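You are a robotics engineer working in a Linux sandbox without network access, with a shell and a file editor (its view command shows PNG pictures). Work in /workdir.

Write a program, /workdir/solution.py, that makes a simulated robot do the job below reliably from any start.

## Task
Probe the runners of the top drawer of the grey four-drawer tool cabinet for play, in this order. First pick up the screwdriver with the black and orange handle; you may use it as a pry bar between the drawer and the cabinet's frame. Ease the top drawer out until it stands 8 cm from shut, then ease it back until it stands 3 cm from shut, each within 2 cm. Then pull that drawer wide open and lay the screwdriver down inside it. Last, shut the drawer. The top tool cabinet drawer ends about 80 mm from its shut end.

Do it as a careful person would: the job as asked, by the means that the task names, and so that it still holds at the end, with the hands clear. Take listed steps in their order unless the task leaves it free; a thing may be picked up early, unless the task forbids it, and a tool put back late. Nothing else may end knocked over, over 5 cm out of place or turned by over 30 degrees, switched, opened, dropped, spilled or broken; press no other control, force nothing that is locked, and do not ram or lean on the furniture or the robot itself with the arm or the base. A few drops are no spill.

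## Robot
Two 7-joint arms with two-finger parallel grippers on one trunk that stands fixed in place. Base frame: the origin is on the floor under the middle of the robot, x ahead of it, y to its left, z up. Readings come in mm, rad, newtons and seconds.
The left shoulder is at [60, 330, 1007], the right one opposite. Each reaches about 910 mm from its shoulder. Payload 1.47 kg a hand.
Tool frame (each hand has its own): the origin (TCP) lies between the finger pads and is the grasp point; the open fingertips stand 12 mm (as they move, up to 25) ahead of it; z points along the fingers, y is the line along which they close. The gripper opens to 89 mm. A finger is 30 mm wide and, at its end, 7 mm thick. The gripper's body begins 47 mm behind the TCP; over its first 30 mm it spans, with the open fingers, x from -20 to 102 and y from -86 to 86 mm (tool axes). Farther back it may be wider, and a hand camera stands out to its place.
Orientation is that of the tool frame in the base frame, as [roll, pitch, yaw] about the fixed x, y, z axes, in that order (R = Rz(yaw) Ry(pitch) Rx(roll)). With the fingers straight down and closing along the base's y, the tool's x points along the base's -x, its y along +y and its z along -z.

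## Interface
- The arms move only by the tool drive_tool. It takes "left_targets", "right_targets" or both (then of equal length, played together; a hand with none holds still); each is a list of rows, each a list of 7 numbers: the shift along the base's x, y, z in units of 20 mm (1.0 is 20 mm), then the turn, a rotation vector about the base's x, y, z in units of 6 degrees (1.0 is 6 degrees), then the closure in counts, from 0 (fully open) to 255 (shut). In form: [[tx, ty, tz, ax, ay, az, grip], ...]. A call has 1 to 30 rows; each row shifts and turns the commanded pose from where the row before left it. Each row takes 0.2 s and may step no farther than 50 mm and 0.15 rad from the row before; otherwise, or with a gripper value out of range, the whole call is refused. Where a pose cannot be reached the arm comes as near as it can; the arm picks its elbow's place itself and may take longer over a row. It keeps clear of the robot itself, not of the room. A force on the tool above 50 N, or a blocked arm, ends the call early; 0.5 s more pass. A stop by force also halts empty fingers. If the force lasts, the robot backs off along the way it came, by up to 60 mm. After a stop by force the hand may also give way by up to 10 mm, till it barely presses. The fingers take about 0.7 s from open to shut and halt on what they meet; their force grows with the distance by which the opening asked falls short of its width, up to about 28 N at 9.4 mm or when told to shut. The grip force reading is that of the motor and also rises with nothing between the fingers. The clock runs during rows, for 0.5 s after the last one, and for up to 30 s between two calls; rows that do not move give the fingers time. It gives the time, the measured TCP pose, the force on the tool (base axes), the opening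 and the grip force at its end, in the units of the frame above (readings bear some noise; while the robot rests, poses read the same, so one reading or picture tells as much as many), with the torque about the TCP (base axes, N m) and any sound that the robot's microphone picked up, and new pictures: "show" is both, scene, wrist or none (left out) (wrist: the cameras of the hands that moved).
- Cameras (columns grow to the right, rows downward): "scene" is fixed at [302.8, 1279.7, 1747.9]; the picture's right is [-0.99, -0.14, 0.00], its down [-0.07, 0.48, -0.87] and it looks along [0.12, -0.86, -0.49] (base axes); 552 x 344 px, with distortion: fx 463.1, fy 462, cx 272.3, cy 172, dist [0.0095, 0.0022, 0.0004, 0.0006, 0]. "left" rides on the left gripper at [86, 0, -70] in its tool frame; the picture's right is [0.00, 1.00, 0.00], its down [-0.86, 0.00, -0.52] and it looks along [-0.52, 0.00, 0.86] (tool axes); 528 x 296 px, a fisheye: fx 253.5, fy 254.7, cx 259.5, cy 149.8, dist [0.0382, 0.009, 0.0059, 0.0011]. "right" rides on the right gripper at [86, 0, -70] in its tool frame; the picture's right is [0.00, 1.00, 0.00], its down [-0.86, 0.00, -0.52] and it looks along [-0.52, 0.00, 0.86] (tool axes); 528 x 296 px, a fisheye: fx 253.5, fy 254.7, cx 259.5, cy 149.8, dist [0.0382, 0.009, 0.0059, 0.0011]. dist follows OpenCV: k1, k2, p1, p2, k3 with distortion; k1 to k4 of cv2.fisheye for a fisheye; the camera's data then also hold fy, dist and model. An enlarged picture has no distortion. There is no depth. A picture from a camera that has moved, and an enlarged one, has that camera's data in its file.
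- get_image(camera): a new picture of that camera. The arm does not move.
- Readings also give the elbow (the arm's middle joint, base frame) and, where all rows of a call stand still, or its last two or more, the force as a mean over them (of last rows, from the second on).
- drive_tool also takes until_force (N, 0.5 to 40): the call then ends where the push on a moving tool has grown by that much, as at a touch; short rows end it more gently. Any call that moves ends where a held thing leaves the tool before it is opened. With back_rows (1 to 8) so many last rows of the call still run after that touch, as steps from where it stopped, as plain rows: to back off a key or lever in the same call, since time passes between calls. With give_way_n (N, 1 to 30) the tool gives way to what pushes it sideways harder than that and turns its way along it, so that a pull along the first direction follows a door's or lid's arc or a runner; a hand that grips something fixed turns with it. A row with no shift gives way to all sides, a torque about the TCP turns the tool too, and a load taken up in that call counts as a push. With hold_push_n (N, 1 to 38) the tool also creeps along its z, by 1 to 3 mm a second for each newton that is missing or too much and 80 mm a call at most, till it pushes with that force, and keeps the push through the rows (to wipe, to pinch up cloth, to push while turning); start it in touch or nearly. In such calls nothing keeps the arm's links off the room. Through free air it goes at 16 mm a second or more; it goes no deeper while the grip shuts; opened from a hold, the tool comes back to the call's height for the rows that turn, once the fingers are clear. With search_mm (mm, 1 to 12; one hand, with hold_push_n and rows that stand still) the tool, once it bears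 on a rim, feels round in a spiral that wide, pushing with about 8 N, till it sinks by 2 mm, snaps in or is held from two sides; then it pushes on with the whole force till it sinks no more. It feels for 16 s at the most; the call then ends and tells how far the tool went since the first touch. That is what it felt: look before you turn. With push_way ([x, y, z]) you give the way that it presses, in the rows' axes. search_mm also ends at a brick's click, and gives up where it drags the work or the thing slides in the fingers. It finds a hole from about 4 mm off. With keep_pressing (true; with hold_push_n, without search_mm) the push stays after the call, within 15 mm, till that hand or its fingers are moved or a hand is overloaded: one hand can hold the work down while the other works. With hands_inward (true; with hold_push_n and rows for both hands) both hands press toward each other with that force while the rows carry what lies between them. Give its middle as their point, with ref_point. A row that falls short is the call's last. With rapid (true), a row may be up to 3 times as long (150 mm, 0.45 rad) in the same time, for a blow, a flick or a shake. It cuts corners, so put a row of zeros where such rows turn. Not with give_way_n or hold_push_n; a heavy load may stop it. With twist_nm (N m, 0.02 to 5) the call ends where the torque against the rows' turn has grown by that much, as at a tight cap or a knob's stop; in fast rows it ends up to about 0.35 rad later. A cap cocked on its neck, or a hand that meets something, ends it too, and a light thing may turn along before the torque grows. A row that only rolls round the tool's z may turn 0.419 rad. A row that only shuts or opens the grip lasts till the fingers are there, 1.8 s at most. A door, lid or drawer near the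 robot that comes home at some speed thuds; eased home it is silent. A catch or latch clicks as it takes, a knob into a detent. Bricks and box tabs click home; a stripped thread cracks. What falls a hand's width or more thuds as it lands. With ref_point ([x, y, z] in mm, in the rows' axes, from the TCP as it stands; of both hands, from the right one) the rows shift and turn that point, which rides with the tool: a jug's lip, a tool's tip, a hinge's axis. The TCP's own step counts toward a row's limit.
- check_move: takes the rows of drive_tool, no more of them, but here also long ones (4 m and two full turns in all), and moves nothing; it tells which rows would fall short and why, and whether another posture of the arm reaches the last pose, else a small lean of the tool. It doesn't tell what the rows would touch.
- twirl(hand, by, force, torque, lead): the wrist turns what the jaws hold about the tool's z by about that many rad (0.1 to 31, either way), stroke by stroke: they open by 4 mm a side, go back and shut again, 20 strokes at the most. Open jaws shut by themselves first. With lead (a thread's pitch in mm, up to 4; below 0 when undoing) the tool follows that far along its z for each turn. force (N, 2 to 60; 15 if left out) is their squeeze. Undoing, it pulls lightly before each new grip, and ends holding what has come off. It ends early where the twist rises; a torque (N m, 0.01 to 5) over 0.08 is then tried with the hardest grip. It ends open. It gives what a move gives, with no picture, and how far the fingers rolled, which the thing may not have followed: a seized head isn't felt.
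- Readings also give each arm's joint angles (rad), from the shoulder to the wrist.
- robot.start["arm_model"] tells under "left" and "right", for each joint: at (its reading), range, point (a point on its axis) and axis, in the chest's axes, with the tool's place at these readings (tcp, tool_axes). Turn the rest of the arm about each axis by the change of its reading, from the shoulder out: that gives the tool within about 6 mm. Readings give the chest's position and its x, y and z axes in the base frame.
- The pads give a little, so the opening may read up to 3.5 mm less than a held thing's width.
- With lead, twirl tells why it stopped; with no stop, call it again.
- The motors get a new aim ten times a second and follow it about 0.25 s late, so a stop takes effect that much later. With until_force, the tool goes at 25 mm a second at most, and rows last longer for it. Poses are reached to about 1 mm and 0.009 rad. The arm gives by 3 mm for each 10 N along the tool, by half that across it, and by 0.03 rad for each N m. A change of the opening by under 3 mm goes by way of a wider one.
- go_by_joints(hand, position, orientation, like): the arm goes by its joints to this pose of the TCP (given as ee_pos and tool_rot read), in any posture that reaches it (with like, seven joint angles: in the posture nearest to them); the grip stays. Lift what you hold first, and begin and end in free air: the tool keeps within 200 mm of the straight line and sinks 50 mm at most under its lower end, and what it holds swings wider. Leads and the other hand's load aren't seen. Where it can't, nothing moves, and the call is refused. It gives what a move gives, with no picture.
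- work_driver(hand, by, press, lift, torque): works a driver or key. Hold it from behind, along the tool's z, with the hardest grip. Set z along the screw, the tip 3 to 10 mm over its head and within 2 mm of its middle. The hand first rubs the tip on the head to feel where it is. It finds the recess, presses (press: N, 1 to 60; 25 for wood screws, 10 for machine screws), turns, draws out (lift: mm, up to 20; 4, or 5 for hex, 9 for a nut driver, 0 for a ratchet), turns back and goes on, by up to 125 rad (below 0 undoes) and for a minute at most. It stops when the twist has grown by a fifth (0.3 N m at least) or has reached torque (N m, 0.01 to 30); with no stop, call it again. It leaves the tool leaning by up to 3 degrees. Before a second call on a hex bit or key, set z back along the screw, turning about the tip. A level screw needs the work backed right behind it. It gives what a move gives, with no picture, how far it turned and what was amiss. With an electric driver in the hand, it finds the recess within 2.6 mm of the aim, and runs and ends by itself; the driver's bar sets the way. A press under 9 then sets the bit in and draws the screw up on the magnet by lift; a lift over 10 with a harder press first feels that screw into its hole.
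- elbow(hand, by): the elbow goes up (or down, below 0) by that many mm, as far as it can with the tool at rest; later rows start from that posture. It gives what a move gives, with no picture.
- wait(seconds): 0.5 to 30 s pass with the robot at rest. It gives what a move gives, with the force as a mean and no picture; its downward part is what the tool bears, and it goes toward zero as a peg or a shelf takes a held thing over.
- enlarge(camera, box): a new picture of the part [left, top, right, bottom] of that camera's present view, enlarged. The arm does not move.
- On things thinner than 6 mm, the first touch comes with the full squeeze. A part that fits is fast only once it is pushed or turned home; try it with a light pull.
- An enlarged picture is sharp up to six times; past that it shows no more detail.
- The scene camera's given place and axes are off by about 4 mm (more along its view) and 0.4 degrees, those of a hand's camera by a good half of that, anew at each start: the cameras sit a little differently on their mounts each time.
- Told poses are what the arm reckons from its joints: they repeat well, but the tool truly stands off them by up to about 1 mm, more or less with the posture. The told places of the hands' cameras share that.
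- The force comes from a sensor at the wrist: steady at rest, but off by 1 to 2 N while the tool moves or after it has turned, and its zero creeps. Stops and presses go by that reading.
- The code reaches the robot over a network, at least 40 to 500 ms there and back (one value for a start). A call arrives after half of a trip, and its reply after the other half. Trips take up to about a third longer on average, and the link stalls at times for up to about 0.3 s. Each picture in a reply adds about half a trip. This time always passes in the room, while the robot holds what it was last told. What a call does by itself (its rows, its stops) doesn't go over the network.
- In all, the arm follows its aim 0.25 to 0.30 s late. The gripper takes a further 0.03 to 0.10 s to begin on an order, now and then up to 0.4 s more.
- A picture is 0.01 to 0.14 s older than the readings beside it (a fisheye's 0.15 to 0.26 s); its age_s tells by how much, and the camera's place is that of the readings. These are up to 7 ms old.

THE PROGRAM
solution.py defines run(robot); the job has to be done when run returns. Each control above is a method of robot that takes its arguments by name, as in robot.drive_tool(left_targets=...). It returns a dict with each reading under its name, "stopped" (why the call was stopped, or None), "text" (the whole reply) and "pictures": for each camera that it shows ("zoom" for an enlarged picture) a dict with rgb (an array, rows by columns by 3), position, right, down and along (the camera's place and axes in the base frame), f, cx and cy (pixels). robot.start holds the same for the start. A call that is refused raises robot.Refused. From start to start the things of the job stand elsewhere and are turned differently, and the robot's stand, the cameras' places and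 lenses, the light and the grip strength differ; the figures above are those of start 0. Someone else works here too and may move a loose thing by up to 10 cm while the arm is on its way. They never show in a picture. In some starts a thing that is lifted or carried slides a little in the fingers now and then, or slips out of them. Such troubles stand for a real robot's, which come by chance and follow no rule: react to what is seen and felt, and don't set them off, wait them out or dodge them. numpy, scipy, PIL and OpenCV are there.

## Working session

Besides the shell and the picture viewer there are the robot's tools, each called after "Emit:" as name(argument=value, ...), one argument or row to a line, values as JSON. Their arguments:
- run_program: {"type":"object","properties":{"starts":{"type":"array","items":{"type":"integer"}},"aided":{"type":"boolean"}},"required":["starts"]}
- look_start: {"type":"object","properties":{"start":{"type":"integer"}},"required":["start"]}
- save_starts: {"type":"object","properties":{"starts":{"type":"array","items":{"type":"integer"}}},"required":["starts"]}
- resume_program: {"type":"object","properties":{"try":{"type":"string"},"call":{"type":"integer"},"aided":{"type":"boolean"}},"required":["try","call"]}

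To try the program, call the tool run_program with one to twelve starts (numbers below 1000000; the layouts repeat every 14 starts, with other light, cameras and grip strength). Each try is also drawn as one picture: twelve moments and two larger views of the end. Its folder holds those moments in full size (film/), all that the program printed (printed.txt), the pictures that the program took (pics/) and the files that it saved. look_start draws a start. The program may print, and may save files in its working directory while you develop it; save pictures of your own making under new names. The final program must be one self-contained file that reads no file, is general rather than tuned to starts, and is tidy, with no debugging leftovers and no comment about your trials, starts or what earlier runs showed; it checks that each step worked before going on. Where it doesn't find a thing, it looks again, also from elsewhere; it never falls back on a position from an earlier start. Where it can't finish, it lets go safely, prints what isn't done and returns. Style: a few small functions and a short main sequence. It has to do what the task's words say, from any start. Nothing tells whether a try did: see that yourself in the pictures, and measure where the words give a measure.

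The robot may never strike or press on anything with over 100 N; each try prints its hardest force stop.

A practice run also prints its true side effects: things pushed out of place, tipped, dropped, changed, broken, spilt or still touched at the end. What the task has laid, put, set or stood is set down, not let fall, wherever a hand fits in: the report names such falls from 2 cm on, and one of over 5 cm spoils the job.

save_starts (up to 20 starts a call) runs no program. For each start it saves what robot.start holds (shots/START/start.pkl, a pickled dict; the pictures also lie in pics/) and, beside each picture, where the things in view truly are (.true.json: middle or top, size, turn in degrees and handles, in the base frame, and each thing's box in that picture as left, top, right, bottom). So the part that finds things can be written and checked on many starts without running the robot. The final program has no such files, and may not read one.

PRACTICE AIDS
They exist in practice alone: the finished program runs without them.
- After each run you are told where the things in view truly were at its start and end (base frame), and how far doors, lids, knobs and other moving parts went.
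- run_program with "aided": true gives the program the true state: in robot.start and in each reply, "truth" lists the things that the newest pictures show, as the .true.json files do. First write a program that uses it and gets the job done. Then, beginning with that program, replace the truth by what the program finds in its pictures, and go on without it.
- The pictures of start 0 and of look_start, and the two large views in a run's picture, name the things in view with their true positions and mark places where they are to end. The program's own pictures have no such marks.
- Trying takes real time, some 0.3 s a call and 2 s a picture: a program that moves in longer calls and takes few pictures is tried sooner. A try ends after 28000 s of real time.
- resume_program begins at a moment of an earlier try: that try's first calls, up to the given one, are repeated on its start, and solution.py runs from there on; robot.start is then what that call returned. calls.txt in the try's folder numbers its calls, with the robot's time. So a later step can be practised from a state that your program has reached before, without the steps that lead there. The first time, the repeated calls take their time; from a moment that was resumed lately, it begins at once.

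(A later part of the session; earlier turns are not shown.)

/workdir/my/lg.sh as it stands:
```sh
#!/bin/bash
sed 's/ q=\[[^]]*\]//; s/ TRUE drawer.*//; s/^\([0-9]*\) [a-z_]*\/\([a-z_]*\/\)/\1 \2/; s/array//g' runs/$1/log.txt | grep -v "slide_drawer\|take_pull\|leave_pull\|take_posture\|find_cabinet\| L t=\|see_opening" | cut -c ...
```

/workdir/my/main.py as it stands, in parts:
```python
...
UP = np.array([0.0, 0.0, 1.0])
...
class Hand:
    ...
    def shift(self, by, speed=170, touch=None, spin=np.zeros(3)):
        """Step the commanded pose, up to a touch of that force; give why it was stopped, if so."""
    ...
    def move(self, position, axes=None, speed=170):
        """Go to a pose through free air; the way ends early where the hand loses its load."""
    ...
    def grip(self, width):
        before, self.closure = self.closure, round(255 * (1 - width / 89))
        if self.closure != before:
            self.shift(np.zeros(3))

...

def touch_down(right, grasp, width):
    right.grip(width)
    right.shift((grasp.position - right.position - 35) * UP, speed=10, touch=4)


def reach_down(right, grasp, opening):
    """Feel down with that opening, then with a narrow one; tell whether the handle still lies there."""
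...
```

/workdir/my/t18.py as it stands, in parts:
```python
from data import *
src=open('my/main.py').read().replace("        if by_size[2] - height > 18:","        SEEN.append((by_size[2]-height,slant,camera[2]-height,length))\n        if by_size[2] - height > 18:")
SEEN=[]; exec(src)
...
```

Emit:
run_program(
  starts=[186,188,189,190,191,192,193,194,195,196],
  aided=true,
)

```text
start 186: the program ran to its end; ended at 208 s after 108 calls; force stops 0; side effects: none; picture: runs/031_start186/film.png
truly, at the start (base frame, mm): cross screwdriver middle [628.0, -90.0, 985.0], turned 160.0 degrees; top tool cabinet drawer middle [678.0, 150.0, 840.0], slid to 0.0 (shut 0.0, open 375.0)
truly, at the end (base frame, mm): top tool cabinet drawer middle [678.0, 150.0, 840.0], slid to 0.0 (shut 0.0, open 375.0)
truly, parts that move: top tool cabinet drawer slides from 0 (shut) to 375 (open) mm: 0 at the start, 0 to 358.4 on the way, 0 at the end; second tool cabinet drawer slides from 0 (shut) to 375 (open) mm: 0 at the start, 0 to 0 on the way, 0 at the end
The drawer stands 78 mm from shut (seen: 77 mm).
The drawer stands 32 mm from shut (seen: 32 mm).
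The drawer stands 359 mm from shut (seen: 359 mm).
INJECTED release at [ 431.4  -23.3 1060.1]
The screwdriver slipped out of the fingers.
The screwdriver lies in the drawer.
The drawer stands 0 mm from shut (seen: 0 mm).

start 188: the program ran to its end; ended at 204 s after 108 calls; force stops 0; side effects: none; picture: runs/031_start188/film.png
truly, at the start (base frame, mm): cross screwdriver middle [603.0, -171.0, 985.0], turned 71.0 degrees; top tool cabinet drawer middle [628.0, 100.0, 840.0], slid to 0.0 (shut 0.0, open 375.0)
truly, at the end (base frame, mm): top tool cabinet drawer middle [628.0, 100.0, 840.0], slid to -0.0 (shut 0.0, open 375.0)
truly, parts that move: top tool cabinet drawer slides from 0 (shut) to 375 (open) mm: 0 at the start, 0 to 351.3 on the way, -0 at the end; second tool cabinet drawer slides from 0 (shut) to 375 (open) mm: 0 at the start, 0 to 0 on the way, 0 at the end
The drawer stands 78 mm from shut (seen: 76 mm).
The drawer stands 31 mm from shut (seen: 30 mm).
The drawer stands 351 mm from shut (seen: 355 mm).
INJECTED release at [ 577.1 -118.3 1052.5]
The screwdriver slipped out of the fingers.
The screwdriver lies in the drawer.
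The drawer stands 0 mm from shut (seen: 0 mm).

start 189: the program ran to its end; ended at 218 s after 112 calls; force stops 0; side effects: none; picture: runs/031_start189/film.png
truly, at the start (base frame, mm): cross screwdriver middle [586.0, -75.0, 985.0], turned 77.0 degrees; top tool cabinet drawer middle [628.0, 200.0, 840.0], slid to 0.0 (shut 0.0, open 375.0); flat carton blank middle [730.0, 208.0, 997.0], turned -91.0 degrees; flat carton blank middle [730.0, 204.0, 985.0], turned -90.0 degrees; flat carton blank middle [733.0, 206.0, 991.0], turned -88.0 degrees; flat carton blank middle [730.0, 200.0, 973.0], turned -89.0 degrees; flat carton blank middle [733.0, 202.0, 979.0], turned -92.0 degrees
truly, at the end (base frame, mm): top tool cabinet drawer middle [628.0, 200.0, 840.0], slid to 0.0 (shut 0.0, open 375.0)
truly, parts that move: top tool cabinet drawer slides from 0 (shut) to 375 (open) mm: 0 at the start, 0 to 350.4 on the way, 0 at the end; second tool cabinet drawer slides from 0 (shut) to 375 (open) mm: 0 at the start, 0 to 0 on the way, 0 at the end
The drawer stands 78 mm from shut (seen: 75 mm).
The drawer stands 32 mm from shut (seen: 30 mm).
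The drawer stands 350 mm from shut (seen: 349 mm).
INJECTED release at [ 517.2  -19.7 1050.6]
The screwdriver slipped out of the fingers.
The screwdriver lies in the drawer.
The drawer stands 0 mm from shut (seen: 0 mm).

start 190: the program ran to its end; ended at 196 s after 107 calls; force stops 0; side effects: none; picture: runs/031_start190/film.png
truly, at the start (base frame, mm): cross screwdriver middle [745.0, -170.0, 985.0], turned 6.0 degrees; top tool cabinet drawer middle [628.0, 150.0, 840.0], slid to 0.0 (shut 0.0, open 375.0)
truly, at the end (base frame, mm): top tool cabinet drawer middle [628.0, 150.0, 840.0], slid to -0.0 (shut 0.0, open 375.0)
truly, parts that move: top tool cabinet drawer slides from 0 (shut) to 375 (open) mm: 0 at the start, 0 to 351.4 on the way, -0 at the end; second tool cabinet drawer slides from 0 (shut) to 375 (open) mm: 0 at the start, 0 to 0 on the way, 0 at the end
The drawer stands 78 mm from shut (seen: 78 mm).
The drawer stands 31 mm from shut (seen: 33 mm).
The drawer stands 351 mm from shut (seen: 352 mm).
INJECTED release at [ 509.7  -61.2 1057.6]
The screwdriver slipped out of the fingers.
The screwdriver lies in the drawer.
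The drawer stands 0 mm from shut (seen: 0 mm).

start 191: the program ran to its end; ended at 229 s after 118 calls; force stops 0; side effects: none; picture: runs/031_start191/film.png
truly, at the start (base frame, mm): cross screwdriver middle [688.0, -205.0, 985.0], turned 172.0 degrees; top tool cabinet drawer middle [628.0, 100.0, 840.0], slid to 0.0 (shut 0.0, open 375.0)
truly, at the end (base frame, mm): top tool cabinet drawer middle [628.0, 100.0, 840.0], slid to -0.0 (shut 0.0, open 375.0)
truly, parts that move: top tool cabinet drawer slides from 0 (shut) to 375 (open) mm: 0 at the start, 0 to 352.5 on the way, -0 at the end; second tool cabinet drawer slides from 0 (shut) to 375 (open) mm: 0 at the start, 0 to 0 on the way, 0 at the end; third tool cabinet drawer slides from 0 (shut) to 375 (open) mm: 0 at the start, 0 to 0 on the way, 0 at the end
The drawer stands 78 mm from shut (seen: 76 mm).
The drawer stands 32 mm from shut (seen: 29 mm).
The drawer stands 351 mm from shut (seen: 353 mm).
INJECTED release at [ 425.5  222.  1056.4]
The screwdriver slipped out of the fingers.
The screwdriver lies in the drawer.
The drawer stands 0 mm from shut (seen: 0 mm).

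start 192: the program ran to its end; ended at 222 s after 103 calls; force stops 0; side effects: none; picture: runs/031_start192/film.png
truly, at the start (base frame, mm): cross screwdriver middle [793.0, -223.0, 985.0], turned 4.0 degrees; top tool cabinet drawer middle [628.0, 100.0, 840.0], slid to 0.0 (shut 0.0, open 375.0)
truly, at the end (base frame, mm): cross screwdriver middle [353.0, 298.0, 799.0], turned 32.0 degrees; top tool cabinet drawer middle [278.0, 100.0, 840.0], slid to 350.0 (shut 0.0, open 375.0); top tool cabinet drawer inside top [381.0, 100.0, 783.0], turned -90.0 degrees; pliers middle [263.0, 90.0, 791.0], turned -95.0 degrees; spanner middle [381.0, 100.0, 787.0], turned -90.0 degrees; adjustable spanner middle [491.0, 120.0, 791.0], turned -86.0 degrees; tape measure middle [401.0, -120.0, 817.0], turned -10.0 degrees; second tool cabinet drawer middle [628.0, 100.0, 661.0], slid to 0.0 (shut 0.0, open 375.0)
truly, parts that move: top tool cabinet drawer slides from 0 (shut) to 375 (open) mm: 0 at the start, 0 to 350 on the way, 350 at the end; second tool cabinet drawer slides from 0 (shut) to 375 (open) mm: 0 at the start, 0 to 0 on the way, 0 at the end
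The drawer stands 78 mm from shut (seen: 76 mm).
The drawer stands 32 mm from shut (seen: 30 mm).
The drawer stands 350 mm from shut (seen: 353 mm).
INJECTED release at [ 495.    45.8 1051.5]
The screwdriver slipped out of the fingers.
Stopped: the screwdriver does not lie in the drawer. Not done: lay the screwdriver in it; shut it.

start 193: the program ran to its end; ended at 206 s after 110 calls; force stops 0; side effects: screwdriver was dropped, not set down; cross screwdriver was let fall 23 cm into its place; picture: runs/031_start193/film.png
truly, at the start (base frame, mm): cross screwdriver middle [654.0, -172.0, 985.0], turned -15.0 degrees; top tool cabinet drawer middle [678.0, 100.0, 840.0], slid to 0.0 (shut 0.0, open 375.0)
truly, at the end (base frame, mm): top tool cabinet drawer middle [678.0, 100.0, 840.0], slid to -0.0 (shut 0.0, open 375.0)
truly, parts that move: top tool cabinet drawer slides from 0 (shut) to 375 (open) mm: 0 at the start, 0 to 358.8 on the way, -0 at the end; second tool cabinet drawer slides from 0 (shut) to 375 (open) mm: 0 at the start, 0 to 0 on the way, 0 at the end
The drawer stands 79 mm from shut (seen: 78 mm).
The drawer stands 32 mm from shut (seen: 33 mm).
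The drawer stands 358 mm from shut (seen: 357 mm).
INJECTED release at [ 386.2  -62.1 1053.9]
The screwdriver slipped out of the fingers.
The screwdriver lies in the drawer.
The drawer stands 0 mm from shut (seen: 0 mm).

start 194: the program ran to its end; ended at 212 s after 112 calls; force stops 0; side effects: none; picture: runs/031_start194/film.png
truly, at the start (base frame, mm): cross screwdriver middle [695.0, -242.0, 985.0], turned -113.0 degrees; top tool cabinet drawer middle [678.0, 100.0, 840.0], slid to 0.0 (shut 0.0, open 375.0)
truly, at the end (base frame, mm): top tool cabinet drawer middle [678.0, 100.0, 840.0], slid to -0.0 (shut 0.0, open 375.0)
truly, parts that move: top tool cabinet drawer slides from 0 (shut) to 375 (open) mm: 0 at the start, 0 to 358.4 on the way, -0 at the end; second tool cabinet drawer slides from 0 (shut) to 375 (open) mm: 0 at the start, 0 to 0 on the way, 0 at the end; third tool cabinet drawer slides from 0 (shut) to 375 (open) mm: 0 at the start, 0 to 0 on the way, 0 at the end
The drawer stands 78 mm from shut (seen: 77 mm).
The drawer stands 31 mm from shut (seen: 31 mm).
The drawer stands 358 mm from shut (seen: 361 mm).
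INJECTED release at [ 513.9   99.4 1050.3]
The screwdriver slipped out of the fingers.
The screwdriver lies in the drawer.
The drawer stands 0 mm from shut (seen: 0 mm).

start 195: the program ran to its end; ended at 227 s after 126 calls; force stops 0; side effects: none; picture: runs/031_start195/film.png
truly, at the start (base frame, mm): cross screwdriver middle [756.0, -140.0, 985.0], turned 178.0 degrees; top tool cabinet drawer middle [628.0, 150.0, 840.0], slid to 0.0 (shut 0.0, open 375.0)
truly, at the end (base frame, mm): top tool cabinet drawer middle [628.0, 150.0, 840.0], slid to -0.0 (shut 0.0, open 375.0)
truly, parts that move: top tool cabinet drawer slides from 0 (shut) to 375 (open) mm: 0 at the start, 0 to 351.3 on the way, -0 at the end; second tool cabinet drawer slides from 0 (shut) to 375 (open) mm: 0 at the start, 0 to 0 on the way, 0 at the end; third tool cabinet drawer slides from 0 (shut) to 375 (open) mm: 0 at the start, 0 to 0 on the way, 0 at the end
The screwdriver slipped out of the fingers.
The drawer stands 79 mm from shut (seen: 78 mm).
The drawer stands 31 mm from shut (seen: 32 mm).
The drawer stands 351 mm from shut (seen: 352 mm).
INJECTED release at [ 438.9  204.  1049.5]
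The screwdriver slipped out of the fingers.
The screwdriver lies in the drawer.
The drawer stands 0 mm from shut (seen: 0 mm).

start 196: the program ran to its end; ended at 206 s after 110 calls; force stops 0; side effects: none; picture: runs/031_start196/film.png
truly, at the start (base frame, mm): cross screwdriver middle [773.0, -82.0, 985.0], turned -164.0 degrees; top tool cabinet drawer middle [628.0, 200.0, 840.0], slid to 0.0 (shut 0.0, open 375.0)
truly, at the end (base frame, mm): top tool cabinet drawer middle [628.0, 200.0, 840.0], slid to -0.0 (shut 0.0, open 375.0)
truly, parts that move: top tool cabinet drawer slides from 0 (shut) to 375 (open) mm: 0 at the start, 0 to 353.3 on the way, -0 at the end; second tool cabinet drawer slides from 0 (shut) to 375 (open) mm: 0 at the start, 0 to 0 on the way, 0 at the end; third tool cabinet drawer slides from 0 (shut) to 375 (open) mm: 0 at the start, 0 to 0 on the way, 0 at the end
The drawer stands 79 mm from shut (seen: 83 mm).
The drawer stands 32 mm from shut (seen: 33 mm).
The drawer stands 352 mm from shut (seen: 360 mm).
INJECTED release at [ 467.9  177.1 1048.4]
The screwdriver slipped out of the fingers.
The screwdriver lies in the drawer.
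The drawer stands 0 mm from shut (seen: 0 mm).
```

```bash
cd /workdir && my/lg.sh 031_start192 | tail -32; echo ------; my/lg.sh 031_start193 | tail -50; ls runs/031_start192/pics | grep png | tail -12; cat my/mont.py
```

```text
79 reach_down/touch_down R t=167.2 p=[482.2, 48.9, 955.0] F=[0.0, -0.4, 0.1] w=67.6/59.5
80 try_grasp/reach_down R t=168.3 p=[481.9, 48.7, 959.7] F=[0.0, -0.3, 0.2] w=67.6/59.5
81 touch_down/grip R t=169.8 p=[481.9, 48.6, 959.6] F=[0.1, -0.2, -0.1] w=67.6/39.6
82 reach_down/touch_down R t=171.2 p=[481.8, 48.7, 955.3] F=[-0.1, 0.0, 0.0] w=67.6/39.6
83 try_grasp/reach_down R t=172.3 p=[482.1, 48.9, 957.4] F=[0.1, -0.1, 0.2] w=67.6/39.6
84 reach_down/look R TRUE tool [486.0, 47.0, 978.0] yaw 18.0 tilt 21 cz 993.0
   = see_in_place True
85 close_on/grip R t=174.8 p=[482.0, 48.9, 956.9] F=[-0.1, 0.2, 0.3] w=67.6/35.6
86 try_grasp/move R t=176.9 p=[481.6, 49.3, 1036.5] F=[0.3, 0.1, -0.9] w=67.6/37.2
87 try_grasp/move R t=177.9 p=[481.5, 49.4, 1050.9] F=[0.0, -0.4, -1.0] w=67.6/33.5
88 pick_up/move R t=181.6 p=[629.1, -136.3, 1051.0] F=[0.3, 0.1, -0.7] w=67.6/33.5
   = plan_laying (([305.5, 264.5, 768.9]), ([30.,  0.,  0.]))
89 lay_in_drawer/move R t=187.4 p=[305.9, 264.1, 1051.1] F=[0.4, 0.2, -0.9] w=67.6/33.5
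90 set_down/move R t=191.0 p=[305.4, 265.0, 815.7] F=[0.4, 0.0, -1.0] w=67.6/33.5
91 lay_in_drawer/set_down R t=193.5 p=[305.8, 264.2, 802.8] F=[0.0, 0.4, 0.3] w=67.6/33.5 STOP touch
92 lay_in_drawer/set_down R t=195.2 p=[305.8, 264.1, 802.8] F=[-0.1, 0.1, 0.6] w=67.6/33.5 STOP touch
   = set_down False
   = plan_laying (([305.5, 264.5, 768.9]), ([30.,  0.,  0.]))
93 lay_in_drawer/move R t=198.8 p=[305.3, 264.3, 1050.7] F=[0.5, 0.2, -1.0] w=67.6/33.5
94 set_down/move R t=202.5 p=[306.3, 264.5, 815.2] F=[0.3, -0.1, -1.3] w=67.6/33.5
95 lay_in_drawer/set_down R t=204.7 p=[305.3, 264.5, 802.8] F=[0.1, 0.6, 0.2] w=67.6/33.5 STOP touch
96 lay_in_drawer/set_down R t=206.4 p=[305.2, 264.3, 802.8] F=[-0.2, -0.2, 0.7] w=67.6/33.5 STOP touch
   = set_down False
   = plan_laying (([305.5, 264.5, 768.9]), ([30.,  0.,  0.]))
97 lay_in_drawer/move R t=210.1 p=[305.8, 264.5, 1050.9] F=[0.4, 0.1, -1.1] w=67.6/33.5
98 set_down/move R t=214.0 p=[305.1, 264.3, 814.6] F=[0.2, -0.3, -0.8] w=67.6/33.5
99 lay_in_drawer/set_down R t=216.2 p=[305.2, 264.7, 803.0] F=[0.4, 0.9, 0.3] w=67.6/33.5 STOP touch
100 lay_in_drawer/set_down R t=218.0 p=[305.1, 264.5, 803.0] F=[-0.2, 0.1, 0.7] w=67.6/33.5 STOP touch
   = set_down False
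101 let_go R t=219.3 p=[305.1, 264.4, 803.0] F=[0.3, -0.1, 0.2] w=67.6/33.5 STOP touch
102 let_go/grip R t=220.7 p=[305.2, 264.9, 805.2] F=[-0.4, -0.3, 3.1] w=67.6/50.4
103 let_go R t=222.2 p=[305.4, 263.6, 902.6] F=[-0.1, -0.3, -1.3] w=67.6/49.7
------
25 try_grasp/reach_down R t=36.4 p=[593.1, -157.9, 996.3] F=[-0.3, -0.3, 0.2] w=88.8/40.0
26 reach_down/look R TRUE tool [599.0, -157.0, 985.0] yaw -15.0 tilt 0 cz 985.0
   = see_in_place True
27 close_on/grip R t=38.1 p=[593.0, -157.6, 996.3] F=[0.2, -0.1, 0.3] w=88.8/33.6
28 try_grasp/move R t=39.9 p=[593.0, -156.8, 1075.9] F=[0.1, -0.3, -1.0] w=88.8/33.6
29 pick_up/move R t=41.6 p=[662.3, -140.5, 1054.6] F=[-0.2, 0.0, -0.3] w=88.8/33.6
66 lay_in_drawer/look L TRUE tool [668.0, -142.0, 1042.0] yaw -14.0 tilt 2 cz 1043.0
   = plan_laying (([361. , -55.3, 808.3]), ([-0.,  0.,  0.]))
68 lay_in_drawer/move R t=126.4 p=[386.1, -62.3, 1053.9] F=[-0.1, 0.0, -0.6] w=68.0/33.1
69 lay_in_drawer/move R t=127.4 p=[386.2, -62.1, 1053.9] F=[-0.3, 0.0, 0.0] w=68.0/43.2 [heard: thud]
70 lay_in_drawer/move R t=128.7 p=[386.2, -62.1, 1053.9] F=[-0.5, 0.0, -0.1] w=68.0/0.0
   = set_down False
71 find_screwdriver/grip R t=130.1 p=[386.2, -62.1, 1053.9] F=[-0.4, -0.1, 0.0] w=68.0/88.8
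72 look_for_screwdriver/look R TRUE tool [388.0, -49.0, 798.0] yaw -3.0 tilt 0 cz 799.0
   = see_screwdriver None
   = see_screwdriver (([386.3, -49.5, 795. ]), -3.7)
   = plan_grasp (([386.3, -49.5, 805. ]), ([-3.7,  0. ,  0. ]))
73 aim_at_screwdriver/move R t=132.3 p=[385.6, -48.7, 1053.7] F=[-0.1, 0.3, 0.4] w=68.0/88.8
74 aim_at_screwdriver/move R t=134.6 p=[386.8, -49.4, 895.3] F=[0.0, -0.2, -0.1] w=68.0/88.8
75 look_for_screwdriver/look R TRUE tool [388.0, -49.0, 798.0] yaw -3.0 tilt 0 cz 799.0
   = see_screwdriver None
   = see_screwdriver (([380.9, -49.3, 795. ]), -3.5)
76 reach_down/grip R t=137.1 p=[386.9, -49.5, 895.7] F=[-0.5, 0.1, 0.0] w=68.0/45.1
77 reach_down/move R t=138.0 p=[380.7, -49.2, 894.7] F=[-0.4, 0.2, 0.1] w=68.0/45.1
78 try_grasp/reach_down R t=140.5 p=[380.5, -49.5, 849.5] F=[0.0, 0.1, -0.2] w=68.0/45.1
79 reach_down/look R TRUE tool [388.0, -49.0, 798.0] yaw -3.0 tilt 0 cz 799.0
   = see_in_place True
80 try_grasp/reach_down R t=143.6 p=[380.8, -49.6, 820.2] F=[0.2, -0.1, 0.1] w=68.0/45.1
81 reach_down/touch_down R t=146.0 p=[380.8, -49.6, 807.0] F=[-0.2, -0.2, 0.3] w=68.0/45.1 STOP touch
82 try_grasp/reach_down R t=146.8 p=[380.4, -49.6, 808.9] F=[0.1, -0.1, -0.2] w=68.0/45.1
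83 touch_down/grip R t=147.9 p=[380.5, -49.6, 808.9] F=[0.0, 0.1, -0.2] w=68.0/40.0
84 reach_down/touch_down R t=149.1 p=[380.8, -49.5, 807.8] F=[-0.2, -0.3, 0.4] w=68.0/40.4 STOP touch
85 try_grasp/reach_down R t=150.0 p=[380.7, -49.4, 809.5] F=[-0.1, -0.3, -0.1] w=68.0/40.4
86 reach_down/look R TRUE tool [388.0, -49.0, 798.0] yaw -3.0 tilt 0 cz 799.0
   = see_in_place True
87 close_on/grip R t=151.7 p=[380.8, -49.2, 809.6] F=[-0.2, 0.4, 0.3] w=68.0/33.6
88 try_grasp/move R t=153.6 p=[380.6, -50.0, 889.9] F=[-0.5, 0.2, -0.7] w=68.0/33.6
89 try_grasp/move R t=156.3 p=[380.7, -49.9, 1053.8] F=[-0.1, -0.6, -1.0] w=68.0/33.6
   = plan_laying (([360.8, -54.3, 809.6]), ([-0.,  0.,  0.]))
90 lay_in_drawer/move R t=157.4 p=[361.4, -54.4, 1053.2] F=[0.1, 0.0, -0.8] w=68.0/33.6
91 set_down/move R t=160.5 p=[360.4, -54.1, 853.9] F=[-0.1, 0.0, -0.4] w=68.0/33.6
92 lay_in_drawer/set_down R t=165.4 p=[360.9, -54.4, 809.8] F=[-0.7, -0.2, 0.2] w=68.0/33.6 STOP touch
93 set_down/grip R t=166.4 p=[360.9, -54.4, 809.8] F=[-0.3, 0.0, 0.0] w=68.0/51.1
   = set_down True
94 find_screwdriver/move R t=169.5 p=[361.0, -54.6, 1055.2] F=[-0.2, -0.3, -0.2] w=68.0/51.1
95 find_screwdriver/grip R t=170.7 p=[361.0, -54.3, 1054.9] F=[-0.2, 0.2, -0.1] w=68.0/88.8
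96 look_for_screwdriver/look R TRUE tool [368.0, -54.0, 798.0] yaw 2.0 tilt 0 cz 799.0
   = see_screwdriver None
   = see_screwdriver (([366.9, -54.9, 795. ]), 1.0)
97 lay_in_drawer/move R t=174.7 p=[450.1, -350.5, 1220.5] F=[-0.5, 0.1, 0.1] w=68.0/88.8
016_right.png
018_right.png
023_right.png
032_right.png
053_left.png
068_left.png
083_left.png
084_left.png
092_right.png
094_right.png
097_right.png
106_right.png
import sys,cv2,numpy as np,os
out=sys.argv[1]; cols=int(sys.argv[2]); fs=sys.argv[3:]
ims=[cv2.imread(f) for f in fs]
h=max(i.shape[0] for i in ims); w=max(i.shape[1] for i in ims)
S=np.zeros((h*((len(ims)+cols-1)//cols),w*cols,3),np.uint8)
for k,(i,f) in enumerate(zip(ims,fs)):
    y,x=k//cols*h,k%cols*w; S[y:y+i.shape[0],x:x+i.shape[1]]=i
    cv2.putText(S,f.replace('runs/','').replace('/pics','')[-40:],(x+4,y+14),0,0.45,(0,0,255),1)
cv2.imwrite(out,S)
```

```bash
cd /workdir && my/lg.sh 031_start192 | tail -56 | head -25; python3 my/mont.py my/m.png 2 runs/031_start192/pics/{092,094,097,106}_right.png
```

```text
25 try_grasp/reach_down R t=43.8 p=[729.8, -222.2, 999.7] F=[-0.2, -0.2, 0.2] w=88.8/40.0
26 reach_down/look R TRUE tool [737.0, -224.0, 985.0] yaw 1.0 tilt 0 cz 985.0
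   = see_in_place True
27 close_on/grip R t=46.0 p=[729.7, -222.7, 999.8] F=[0.0, -0.9, 0.6] w=88.8/34.1
28 try_grasp/move R t=48.0 p=[713.0, -223.5, 1077.2] F=[0.0, 0.2, -0.9] w=88.8/34.1
29 pick_up/move R t=50.3 p=[628.1, -135.6, 1051.4] F=[-0.2, 0.2, -0.8] w=88.8/34.1
66 lay_in_drawer/look L TRUE tool [636.0, -135.0, 1036.0] yaw 4.0 tilt 1 cz 1036.0
   = plan_laying (([332.7, 269.3, 811.8]), ([ 30.,   0., -15.]))
68 lay_in_drawer/move R t=145.6 p=[495.0, 45.7, 1051.4] F=[-0.4, 0.0, -0.7] w=67.6/33.1
69 lay_in_drawer/move R t=146.9 p=[495.0, 45.9, 1051.5] F=[-0.1, 0.3, 0.2] w=67.6/43.2
70 lay_in_drawer/move R t=148.3 p=[495.0, 45.8, 1051.5] F=[-0.1, 0.4, 0.4] w=67.6/0.0
   = set_down False
71 find_screwdriver/grip R t=150.0 p=[494.9, 45.9, 1051.5] F=[0.0, 0.2, 0.0] w=67.6/88.8
72 look_for_screwdriver/look R TRUE tool [486.0, 47.0, 978.0] yaw 18.0 tilt 21 cz 993.0
   = see_screwdriver (([481.4,  50.3, 980. ]), 18.9)
   = plan_grasp (([481.4,  50.3, 990. ]), ([18.9,  0. ,  0. ]))
73 aim_at_screwdriver/move R t=152.6 p=[481.9, 50.9, 1079.8] F=[0.1, 0.3, -0.1] w=67.6/88.8
74 look_for_screwdriver/look R TRUE tool [486.0, 47.0, 978.0] yaw 18.0 tilt 21 cz 993.0
   = see_screwdriver (([482.4,  49.6, 980. ]), 17.9)
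75 reach_down/grip R t=155.1 p=[482.0, 50.6, 1079.6] F=[0.1, 0.3, -0.3] w=67.6/59.5
76 try_grasp/reach_down R t=157.8 p=[482.1, 50.1, 1035.1] F=[-0.3, 0.1, 0.7] w=67.6/59.5
77 reach_down/look R TRUE tool [486.0, 47.0, 978.0] yaw 18.0 tilt 21 cz 993.0
   = see_in_place True
78 try_grasp/reach_down R t=161.4 p=[482.4, 48.4, 1004.7] F=[0.1, 0.1, -0.1] w=67.6/59.5
79 reach_down/touch_down R t=167.2 p=[482.2, 48.9, 955.0] F=[0.0, -0.4, 0.1] w=67.6/59.5
```

View /workdir/my/m.png

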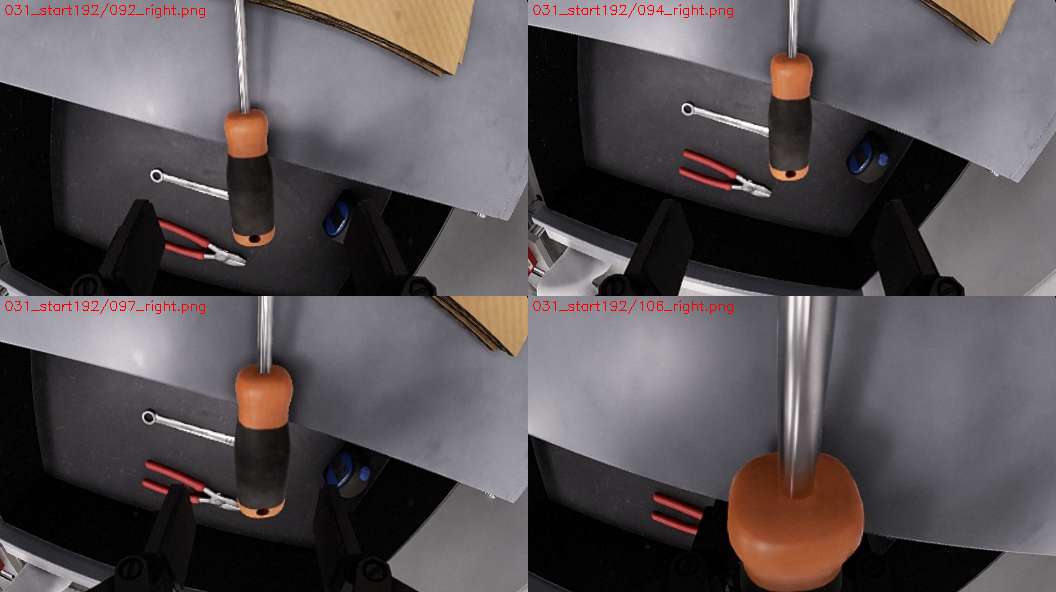

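```bash
cd /workdir && python3 - <<'E'
s=open('my/main.py').read()
a='''def touch_down(right, grasp, width):
    right.grip(width)
    right.shift((grasp.position - right.position - 35) * UP, speed=10, touch=4)
'''
b='''def touch_down(right, grasp, width):
    """Lower the fingers till they touch; where nothing is under them, go to the grasp's height."""
    right.grip(width)
    if not right.shift((grasp.position - right.position - 35) * UP, speed=10, touch=4):
        right.move(grasp.position - 8 * UP, speed=50)
'''
assert s.count(a)==1
open('my/main.py','w').write(s.replace(a,b))
E
awk 'length>120' my/main.py; cat my/main.py my/debug.py > solution.py; python3 -c "import solution"; cp my/main.py my/main_v11.py
```

```text
(no output)
```

Emit:
run_program(
  starts=[200,201,202,203,204,205,206,207,208,209,210,211],
)

```text
start 200: the program ran to its end; ended at 176 s after 87 calls; force stops 0; side effects: none; picture: runs/032_start200/film.png
truly, at the start (base frame, mm): cross screwdriver middle [628.0, -90.0, 985.0], turned 160.0 degrees; top tool cabinet drawer middle [678.0, 150.0, 840.0], slid to 0.0 (shut 0.0, open 375.0)
truly, at the end (base frame, mm): top tool cabinet drawer middle [678.0, 150.0, 840.0], slid to -0.0 (shut 0.0, open 375.0)
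truly, parts that move: top tool cabinet drawer slides from 0 (shut) to 375 (open) mm: 0 at the start, 0 to 360.2 on the way, -0 at the end; second tool cabinet drawer slides from 0 (shut) to 375 (open) mm: 0 at the start, 0 to 0 on the way, 0 at the end
The drawer stands 78 mm from shut (seen: 76 mm).
The drawer stands 31 mm from shut (seen: 28 mm).
The drawer stands 360 mm from shut (seen: 361 mm).
The screwdriver lies in the drawer.
The drawer stands 0 mm from shut (seen: 0 mm).

start 201: the program ran to its end; ended at 270 s after 124 calls; force stops 0; side effects: none; picture: runs/032_start201/film.png
truly, at the start (base frame, mm): cross screwdriver middle [753.0, -88.0, 985.0], turned -13.0 degrees; top tool cabinet drawer middle [628.0, 200.0, 840.0], slid to 0.0 (shut 0.0, open 375.0)
truly, at the end (base frame, mm): top tool cabinet drawer middle [628.0, 200.0, 840.0], slid to -0.0 (shut 0.0, open 375.0)
truly, parts that move: top tool cabinet drawer slides from 0 (shut) to 375 (open) mm: 0 at the start, 0 to 352.9 on the way, -0 at the end; second tool cabinet drawer slides from 0 (shut) to 375 (open) mm: 0 at the start, 0 to 0 on the way, 0 at the end
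The drawer stands 78 mm from shut (seen: 77 mm).
The drawer stands 32 mm from shut (seen: 31 mm).
The drawer stands 353 mm from shut (seen: 355 mm).
The screwdriver slipped out of the fingers.
The screwdriver lies in the drawer.
The drawer stands 0 mm from shut (seen: 0 mm).

start 202: the program ran to its end; ended at 209 s after 103 calls; force stops 0; side effects: none; picture: runs/032_start202/film.png
truly, at the start (base frame, mm): cross screwdriver middle [603.0, -171.0, 985.0], turned 71.0 degrees; top tool cabinet drawer middle [628.0, 100.0, 840.0], slid to 0.0 (shut 0.0, open 375.0)
truly, at the end (base frame, mm): top tool cabinet drawer middle [628.0, 100.0, 840.0], slid to -0.0 (shut 0.0, open 375.0)
truly, parts that move: top tool cabinet drawer slides from 0 (shut) to 375 (open) mm: 0 at the start, 0 to 352.3 on the way, -0 at the end; second tool cabinet drawer slides from 0 (shut) to 375 (open) mm: 0 at the start, 0 to 0 on the way, 0 at the end
The screwdriver slipped out of the fingers.
The drawer stands 79 mm from shut (seen: 78 mm).
The drawer stands 32 mm from shut (seen: 30 mm).
The drawer stands 352 mm from shut (seen: 353 mm).
The screwdriver lies in the drawer.
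The drawer stands 0 mm from shut (seen: 0 mm).

start 203: the program ran to its end; ended at 264 s after 139 calls; force stops 0; side effects: screwdriver was dropped, not set down; cross screwdriver was let fall 24 cm into its place; picture: runs/032_start203/film.png
truly, at the start (base frame, mm): cross screwdriver middle [586.0, -75.0, 985.0], turned 77.0 degrees; top tool cabinet drawer middle [628.0, 200.0, 840.0], slid to 0.0 (shut 0.0, open 375.0); flat carton blank middle [730.0, 208.0, 997.0], turned -91.0 degrees
truly, at the end (base frame, mm): top tool cabinet drawer middle [628.0, 200.0, 840.0], slid to 0.0 (shut 0.0, open 375.0)
truly, parts that move: top tool cabinet drawer slides from 0 (shut) to 375 (open) mm: 0 at the start, 0 to 352.5 on the way, 0 at the end; second tool cabinet drawer slides from 0 (shut) to 375 (open) mm: 0 at the start, 0 to 0 on the way, 0 at the end
The screwdriver slipped out of the fingers.
The screwdriver slipped out of the fingers.
The drawer stands 79 mm from shut (seen: 75 mm).
The drawer stands 32 mm from shut (seen: 29 mm).
The drawer stands 352 mm from shut (seen: 352 mm).
The screwdriver slipped out of the fingers.
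The screwdriver lies in the drawer.
The drawer stands 0 mm from shut (seen: 0 mm).

start 204: the program ran to its end; ended at 189 s after 88 calls; force stops 0; side effects: none; picture: runs/032_start204/film.png
truly, at the start (base frame, mm): cross screwdriver middle [745.0, -170.0, 985.0], turned 6.0 degrees; top tool cabinet drawer middle [628.0, 150.0, 840.0], slid to 0.0 (shut 0.0, open 375.0)
truly, at the end (base frame, mm): top tool cabinet drawer middle [628.0, 150.0, 840.0], slid to -0.0 (shut 0.0, open 375.0)
truly, parts that move: top tool cabinet drawer slides from 0 (shut) to 375 (open) mm: 0 at the start, 0 to 350.4 on the way, -0 at the end; second tool cabinet drawer slides from 0 (shut) to 375 (open) mm: 0 at the start, 0 to 0 on the way, 0 at the end
The drawer stands 78 mm from shut (seen: 79 mm).
The drawer stands 31 mm from shut (seen: 31 mm).
The drawer stands 351 mm from shut (seen: 351 mm).
The screwdriver lies in the drawer.
The drawer stands 1 mm from shut (seen: 0 mm).

start 205: the program ran to its end; ended at 178 s after 88 calls; force stops 0; side effects: none; picture: runs/032_start205/film.png
truly, at the start (base frame, mm): cross screwdriver middle [688.0, -205.0, 985.0], turned 172.0 degrees; top tool cabinet drawer middle [628.0, 100.0, 840.0], slid to 0.0 (shut 0.0, open 375.0)
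truly, at the end (base frame, mm): top tool cabinet drawer middle [628.0, 100.0, 840.0], slid to 0.0 (shut 0.0, open 375.0)
truly, parts that move: top tool cabinet drawer slides from 0 (shut) to 375 (open) mm: 0 at the start, 0 to 353.3 on the way, 0 at the end; second tool cabinet drawer slides from 0 (shut) to 375 (open) mm: 0 at the start, 0 to 0 on the way, 0 at the end
The drawer stands 79 mm from shut (seen: 74 mm).
The drawer stands 32 mm from shut (seen: 31 mm).
The drawer stands 353 mm from shut (seen: 357 mm).
The screwdriver lies in the drawer.
The drawer stands 0 mm from shut (seen: 0 mm).

start 206: the program ran to its end; ended at 178 s after 88 calls; force stops 0; side effects: none; picture: runs/032_start206/film.png
truly, at the start (base frame, mm): cross screwdriver middle [793.0, -223.0, 985.0], turned 4.0 degrees; top tool cabinet drawer middle [628.0, 100.0, 840.0], slid to 0.0 (shut 0.0, open 375.0); flat carton blank middle [730.0, 108.0, 997.0], turned -91.0 degrees; flat carton blank middle [733.0, 106.0, 991.0], turned -88.0 degrees; flat carton blank middle [730.0, 104.0, 985.0], turned -90.0 degrees
truly, at the end (base frame, mm): top tool cabinet drawer middle [628.0, 100.0, 840.0], slid to -0.0 (shut 0.0, open 375.0)
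truly, parts that move: top tool cabinet drawer slides from 0 (shut) to 375 (open) mm: 0 at the start, 0 to 351.8 on the way, -0 at the end; second tool cabinet drawer slides from 0 (shut) to 375 (open) mm: 0 at the start, 0 to 0 on the way, 0 at the end
The drawer stands 79 mm from shut (seen: 80 mm).
The drawer stands 32 mm from shut (seen: 34 mm).
The drawer stands 351 mm from shut (seen: 352 mm).
The screwdriver lies in the drawer.
The drawer stands 0 mm from shut (seen: 0 mm).

start 207: the program ran to its end; ended at 184 s after 88 calls; force stops 0; side effects: none; picture: runs/032_start207/film.png
truly, at the start (base frame, mm): cross screwdriver middle [654.0, -172.0, 985.0], turned -15.0 degrees; top tool cabinet drawer middle [678.0, 100.0, 840.0], slid to 0.0 (shut 0.0, open 375.0)
truly, at the end (base frame, mm): top tool cabinet drawer middle [678.0, 100.0, 840.0], slid to 0.0 (shut 0.0, open 375.0)
truly, parts that move: top tool cabinet drawer slides from 0 (shut) to 375 (open) mm: 0 at the start, 0 to 358.4 on the way, 0 at the end; second tool cabinet drawer slides from 0 (shut) to 375 (open) mm: 0 at the start, 0 to 0 on the way, 0 at the end
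The drawer stands 79 mm from shut (seen: 76 mm).
The drawer stands 32 mm from shut (seen: 27 mm).
The drawer stands 358 mm from shut (seen: 359 mm).
The screwdriver lies in the drawer.
The drawer stands 1 mm from shut (seen: 0 mm).

start 208: the program ran to its end; ended at 193 s after 87 calls; force stops 0; side effects: none; picture: runs/032_start208/film.png
truly, at the start (base frame, mm): cross screwdriver middle [695.0, -242.0, 985.0], turned -113.0 degrees; top tool cabinet drawer middle [678.0, 100.0, 840.0], slid to 0.0 (shut 0.0, open 375.0)
truly, at the end (base frame, mm): top tool cabinet drawer middle [678.0, 100.0, 840.0], slid to -0.0 (shut 0.0, open 375.0)
truly, parts that move: top tool cabinet drawer slides from 0 (shut) to 375 (open) mm: 0 at the start, 0 to 359.3 on the way, -0 at the end; second tool cabinet drawer slides from 0 (shut) to 375 (open) mm: 0 at the start, 0 to 0 on the way, 0 at the end
The drawer stands 79 mm from shut (seen: 78 mm).
The drawer stands 32 mm from shut (seen: 31 mm).
The drawer stands 359 mm from shut (seen: 358 mm).
The screwdriver lies in the drawer.
The drawer stands 0 mm from shut (seen: 0 mm).

start 209: the program ran to its end; ended at 176 s after 88 calls; force stops 0; side effects: none; picture: runs/032_start209/film.png
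truly, at the start (base frame, mm): cross screwdriver middle [756.0, -140.0, 985.0], turned 178.0 degrees; top tool cabinet drawer middle [628.0, 150.0, 840.0], slid to 0.0 (shut 0.0, open 375.0)
truly, at the end (base frame, mm): top tool cabinet drawer middle [628.0, 150.0, 840.0], slid to -0.0 (shut 0.0, open 375.0)
truly, parts that move: top tool cabinet drawer slides from 0 (shut) to 375 (open) mm: 0 at the start, 0 to 353.2 on the way, -0 at the end; second tool cabinet drawer slides from 0 (shut) to 375 (open) mm: 0 at the start, 0 to 0 on the way, 0 at the end
The drawer stands 80 mm from shut (seen: 79 mm).
The drawer stands 32 mm from shut (seen: 32 mm).
The drawer stands 353 mm from shut (seen: 355 mm).
The screwdriver lies in the drawer.
The drawer stands 0 mm from shut (seen: 0 mm).

start 210: the program ran to its end; ended at 183 s after 88 calls; force stops 0; side effects: none; picture: runs/032_start210/film.png
truly, at the start (base frame, mm): cross screwdriver middle [773.0, -82.0, 985.0], turned -164.0 degrees; top tool cabinet drawer middle [628.0, 200.0, 840.0], slid to 0.0 (shut 0.0, open 375.0)
truly, at the end (base frame, mm): top tool cabinet drawer middle [628.0, 200.0, 840.0], slid to 0.0 (shut 0.0, open 375.0)
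truly, parts that move: top tool cabinet drawer slides from 0 (shut) to 375 (open) mm: 0 at the start, 0 to 353.3 on the way, 0 at the end; second tool cabinet drawer slides from 0 (shut) to 375 (open) mm: 0 at the start, 0 to 0 on the way, 0 at the end
The drawer stands 78 mm from shut (seen: 78 mm).
The drawer stands 31 mm from shut (seen: 31 mm).
The drawer stands 352 mm from shut (seen: 357 mm).
The screwdriver lies in the drawer.
The drawer stands 0 mm from shut (seen: 0 mm).

start 211: the program ran to its end; ended at 233 s after 128 calls; force stops 0; side effects: none; picture: runs/032_start211/film.png
truly, at the start (base frame, mm): cross screwdriver middle [753.0, -155.0, 985.0], turned -34.0 degrees; top tool cabinet drawer middle [628.0, 100.0, 840.0], slid to 0.0 (shut 0.0, open 375.0); flat carton blank middle [730.0, 108.0, 997.0], turned -91.0 degrees; flat carton blank middle [733.0, 106.0, 991.0], turned -88.0 degrees; flat carton blank middle [730.0, 104.0, 985.0], turned -90.0 degrees
truly, at the end (base frame, mm): top tool cabinet drawer middle [628.0, 100.0, 840.0], slid to -0.0 (shut 0.0, open 375.0)
truly, parts that move: top tool cabinet drawer slides from 0 (shut) to 375 (open) mm: 0 at the start, 0 to 352.1 on the way, -0 at the end; second tool cabinet drawer slides from 0 (shut) to 375 (open) mm: 0 at the start, 0 to 0 on the way, 0 at the end
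The drawer stands 78 mm from shut (seen: 78 mm).
The drawer stands 31 mm from shut (seen: 31 mm).
The drawer stands 351 mm from shut (seen: 355 mm).
The screwdriver slipped out of the fingers.
The screwdriver lies in the drawer.
The drawer stands 0 mm from shut (seen: 0 mm).
```

```bash
cd /workdir && my/lg.sh 032_start203 | cut -c1-260 | grep -v "touch_down\|reach_down\|see_in_place True"; grep -n "STOP" runs/032_start203/log.txt | grep -v "STOP touch" | cut -c1-600
```

```text
   = see_cabinet (([476. , 203.4, 938. ]), -0.19999999999999996, 0.735258236332776)
11 look_for_screwdriver/look R
   = see_screwdriver (([ 565.5, -117.6,  982. ]), 75.9)
   = plan_grasp (([ 565.5, -117.6,  992. ]), ([75.9,  0. ,  0. ]))
12 aim_at_screwdriver/move R t=20.5 p=[565.2, -118.4, 1082.7] F=[0.2, -0.4, 0.4] w=88.8/88.8
13 look_for_screwdriver/look R
   = see_screwdriver (([ 570.3, -133.2,  982. ]), 76.2)
   = plan_grasp (([ 570.3, -133.2,  992. ]), ([76.2,  0. ,  0. ]))
14 aim_at_screwdriver/move R t=22.3 p=[570.4, -132.7, 1081.7] F=[0.0, 0.1, -0.3] w=88.8/88.8
15 look_for_screwdriver/look R
   = see_screwdriver (([ 571. , -133.1,  982. ]), 75.9)
26 close_on/grip R t=39.6 p=[571.1, -133.4, 995.5] F=[-0.3, -0.4, 0.2] w=88.8/33.6
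27 try_grasp/move R t=41.8 p=[570.8, -133.6, 1069.0] F=[-0.6, -0.2, 0.2] w=88.8/0.0 STOP stopped in row 6 (right hand): the held thing left the tool; the commanded pose is now the measured one
28 find_screwdriver/grip R t=43.3 p=[570.8, -133.7, 1068.6] F=[-0.2, -0.1, -0.1] w=88.8/88.8
29 look_for_screwdriver/look R
   = see_screwdriver (([ 569.7, -134.5,  982. ]), 75.8)
   = plan_grasp (([ 569.7, -134.5,  992. ]), ([75.8,  0. ,  0. ]))
30 aim_at_screwdriver/move R t=45.3 p=[569.2, -134.9, 1082.2] F=[-0.3, -0.1, -0.2] w=88.8/88.8
31 look_for_screwdriver/look R
   = see_screwdriver (([ 570. , -133.7,  982. ]), 75.7)
42 close_on/grip R t=63.7 p=[569.9, -133.8, 995.9] F=[0.8, 0.2, 0.0] w=88.8/33.6
43 try_grasp/move R t=65.6 p=[569.7, -133.7, 1074.7] F=[0.2, 0.2, -0.6] w=88.8/0.0
44 find_screwdriver/grip R t=67.2 p=[569.7, -133.3, 1075.7] F=[0.3, 0.3, -0.4] w=88.8/88.8
45 look_for_screwdriver/look R
   = see_screwdriver (([ 560.1, -139.9,  982. ]), 78.1)
   = plan_grasp (([ 560.1, -139.9,  992. ]), ([78.1,  0. ,  0. ]))
46 aim_at_screwdriver/move R t=69.1 p=[559.9, -140.8, 1082.1] F=[0.0, 0.2, -0.2] w=88.8/88.8
47 look_for_screwdriver/look R
   = see_screwdriver (([ 560.7, -138.9,  982. ]), 78.2)
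58 close_on/grip R t=86.8 p=[561.4, -138.4, 995.8] F=[0.5, -0.5, 0.3] w=88.8/33.6
59 try_grasp/move R t=88.8 p=[561.2, -138.5, 1074.8] F=[0.1, 0.0, -1.3] w=88.8/33.6
60 pick_up/move R t=90.9 p=[613.5, -43.9, 1053.5] F=[0.2, -0.6, -0.5] w=88.8/33.6
97 lay_in_drawer/look L
   = plan_laying (([323.7,  51.3, 807.8]), ([-0.,  0.,  0.]))
99 lay_in_drawer/move R t=179.5 p=[351.2, 41.5, 1052.5] F=[-0.8, 0.1, -0.6] w=67.6/0.0 STOP stopped in row 13 (right hand): the held thing left the tool; the commanded pose is now the measured one
   = set_down False
100 find_screwdriver/grip R t=181.1 p=[351.9, 41.8, 1053.3] F=[-0.1, 0.2, -0.2] w=67.6/88.8
101 look_for_screwdriver/look R
   = see_screwdriver None
   = see_screwdriver (([321.8, 115.8, 794. ]), -124.8)
   = plan_grasp (([321.8, 115.8, 804. ]), ([55.2,  0. ,  0. ]))
102 aim_at_screwdriver/move R t=184.6 p=[321.5, 116.8, 1053.0] F=[0.5, -0.2, -0.3] w=67.6/88.8
103 aim_at_screwdriver/move R t=186.9 p=[321.4, 115.2, 894.1] F=[0.1, -0.5, 0.2] w=67.6/88.8
104 look_for_screwdriver/look R
   = see_screwdriver None
   = see_screwdriver (([320., 108., 794.]), -127.9)
116 close_on/grip R t=205.0 p=[319.5, 108.4, 809.3] F=[0.2, 0.2, -0.2] w=67.6/33.2
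117 try_grasp/move R t=206.9 p=[319.8, 108.4, 889.2] F=[-0.4, 0.2, -0.8] w=67.6/33.2
118 try_grasp/move R t=209.7 p=[320.1, 107.8, 1052.9] F=[-0.3, 0.3, -1.4] w=67.6/33.2
   = plan_laying (([328.7,  52.4, 809.3]), ([50.,  0.,  0.]))
119 lay_in_drawer/move R t=211.5 p=[328.8, 52.0, 1053.1] F=[-0.1, -0.1, -0.9] w=67.6/33.2
120 set_down/move R t=214.7 p=[328.2, 52.7, 853.5] F=[-0.3, 0.4, -1.4] w=67.6/32.8
121 lay_in_drawer/set_down R t=219.6 p=[328.7, 52.9, 809.8] F=[-0.2, -0.1, -0.1] w=67.6/31.9 STOP touch
122 set_down/grip R t=220.7 p=[328.7, 53.0, 809.8] F=[-0.1, -0.2, 0.1] w=67.6/51.2
   = set_down True
123 find_screwdriver/move R t=223.8 p=[328.4, 52.3, 1053.3] F=[0.4, -0.1, 0.2] w=67.6/51.2
124 find_screwdriver/grip R t=225.2 p=[328.4, 52.5, 1053.3] F=[-0.1, 0.2, 0.3] w=67.6/88.8
125 look_for_screwdriver/look R
   = see_screwdriver None
   = see_screwdriver (([327.6,  58.9, 794. ]), -129.5)
126 lay_in_drawer/move R t=230.1 p=[449.7, -350.5, 1220.4] F=[-0.2, -0.4, 0.0] w=67.6/88.8
35:27 pick_up/try_grasp/move R t=41.8 p=[570.8, -133.6, 1069.0] F=[-0.6, -0.2, 0.2] w=88.8/0.0 q=[0.18, 0.25, 0.22, 1.44, -0.05, 1.46, -0.93] STOP stopped in row 6 (right hand): the held thing left the tool; the commanded pose is now the measured one
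121:99 job/lay_in_drawer/move R t=179.5 p=[351.2, 41.5, 1052.5] F=[-0.8, 0.1, -0.6] w=67.6/0.0 q=[0.57, -0.02, 0.33, 1.82, 0.01, 1.35, 0.76] STOP stopped in row 13 (right hand): the held thing left the tool; the commanded pose is now the measured one
```

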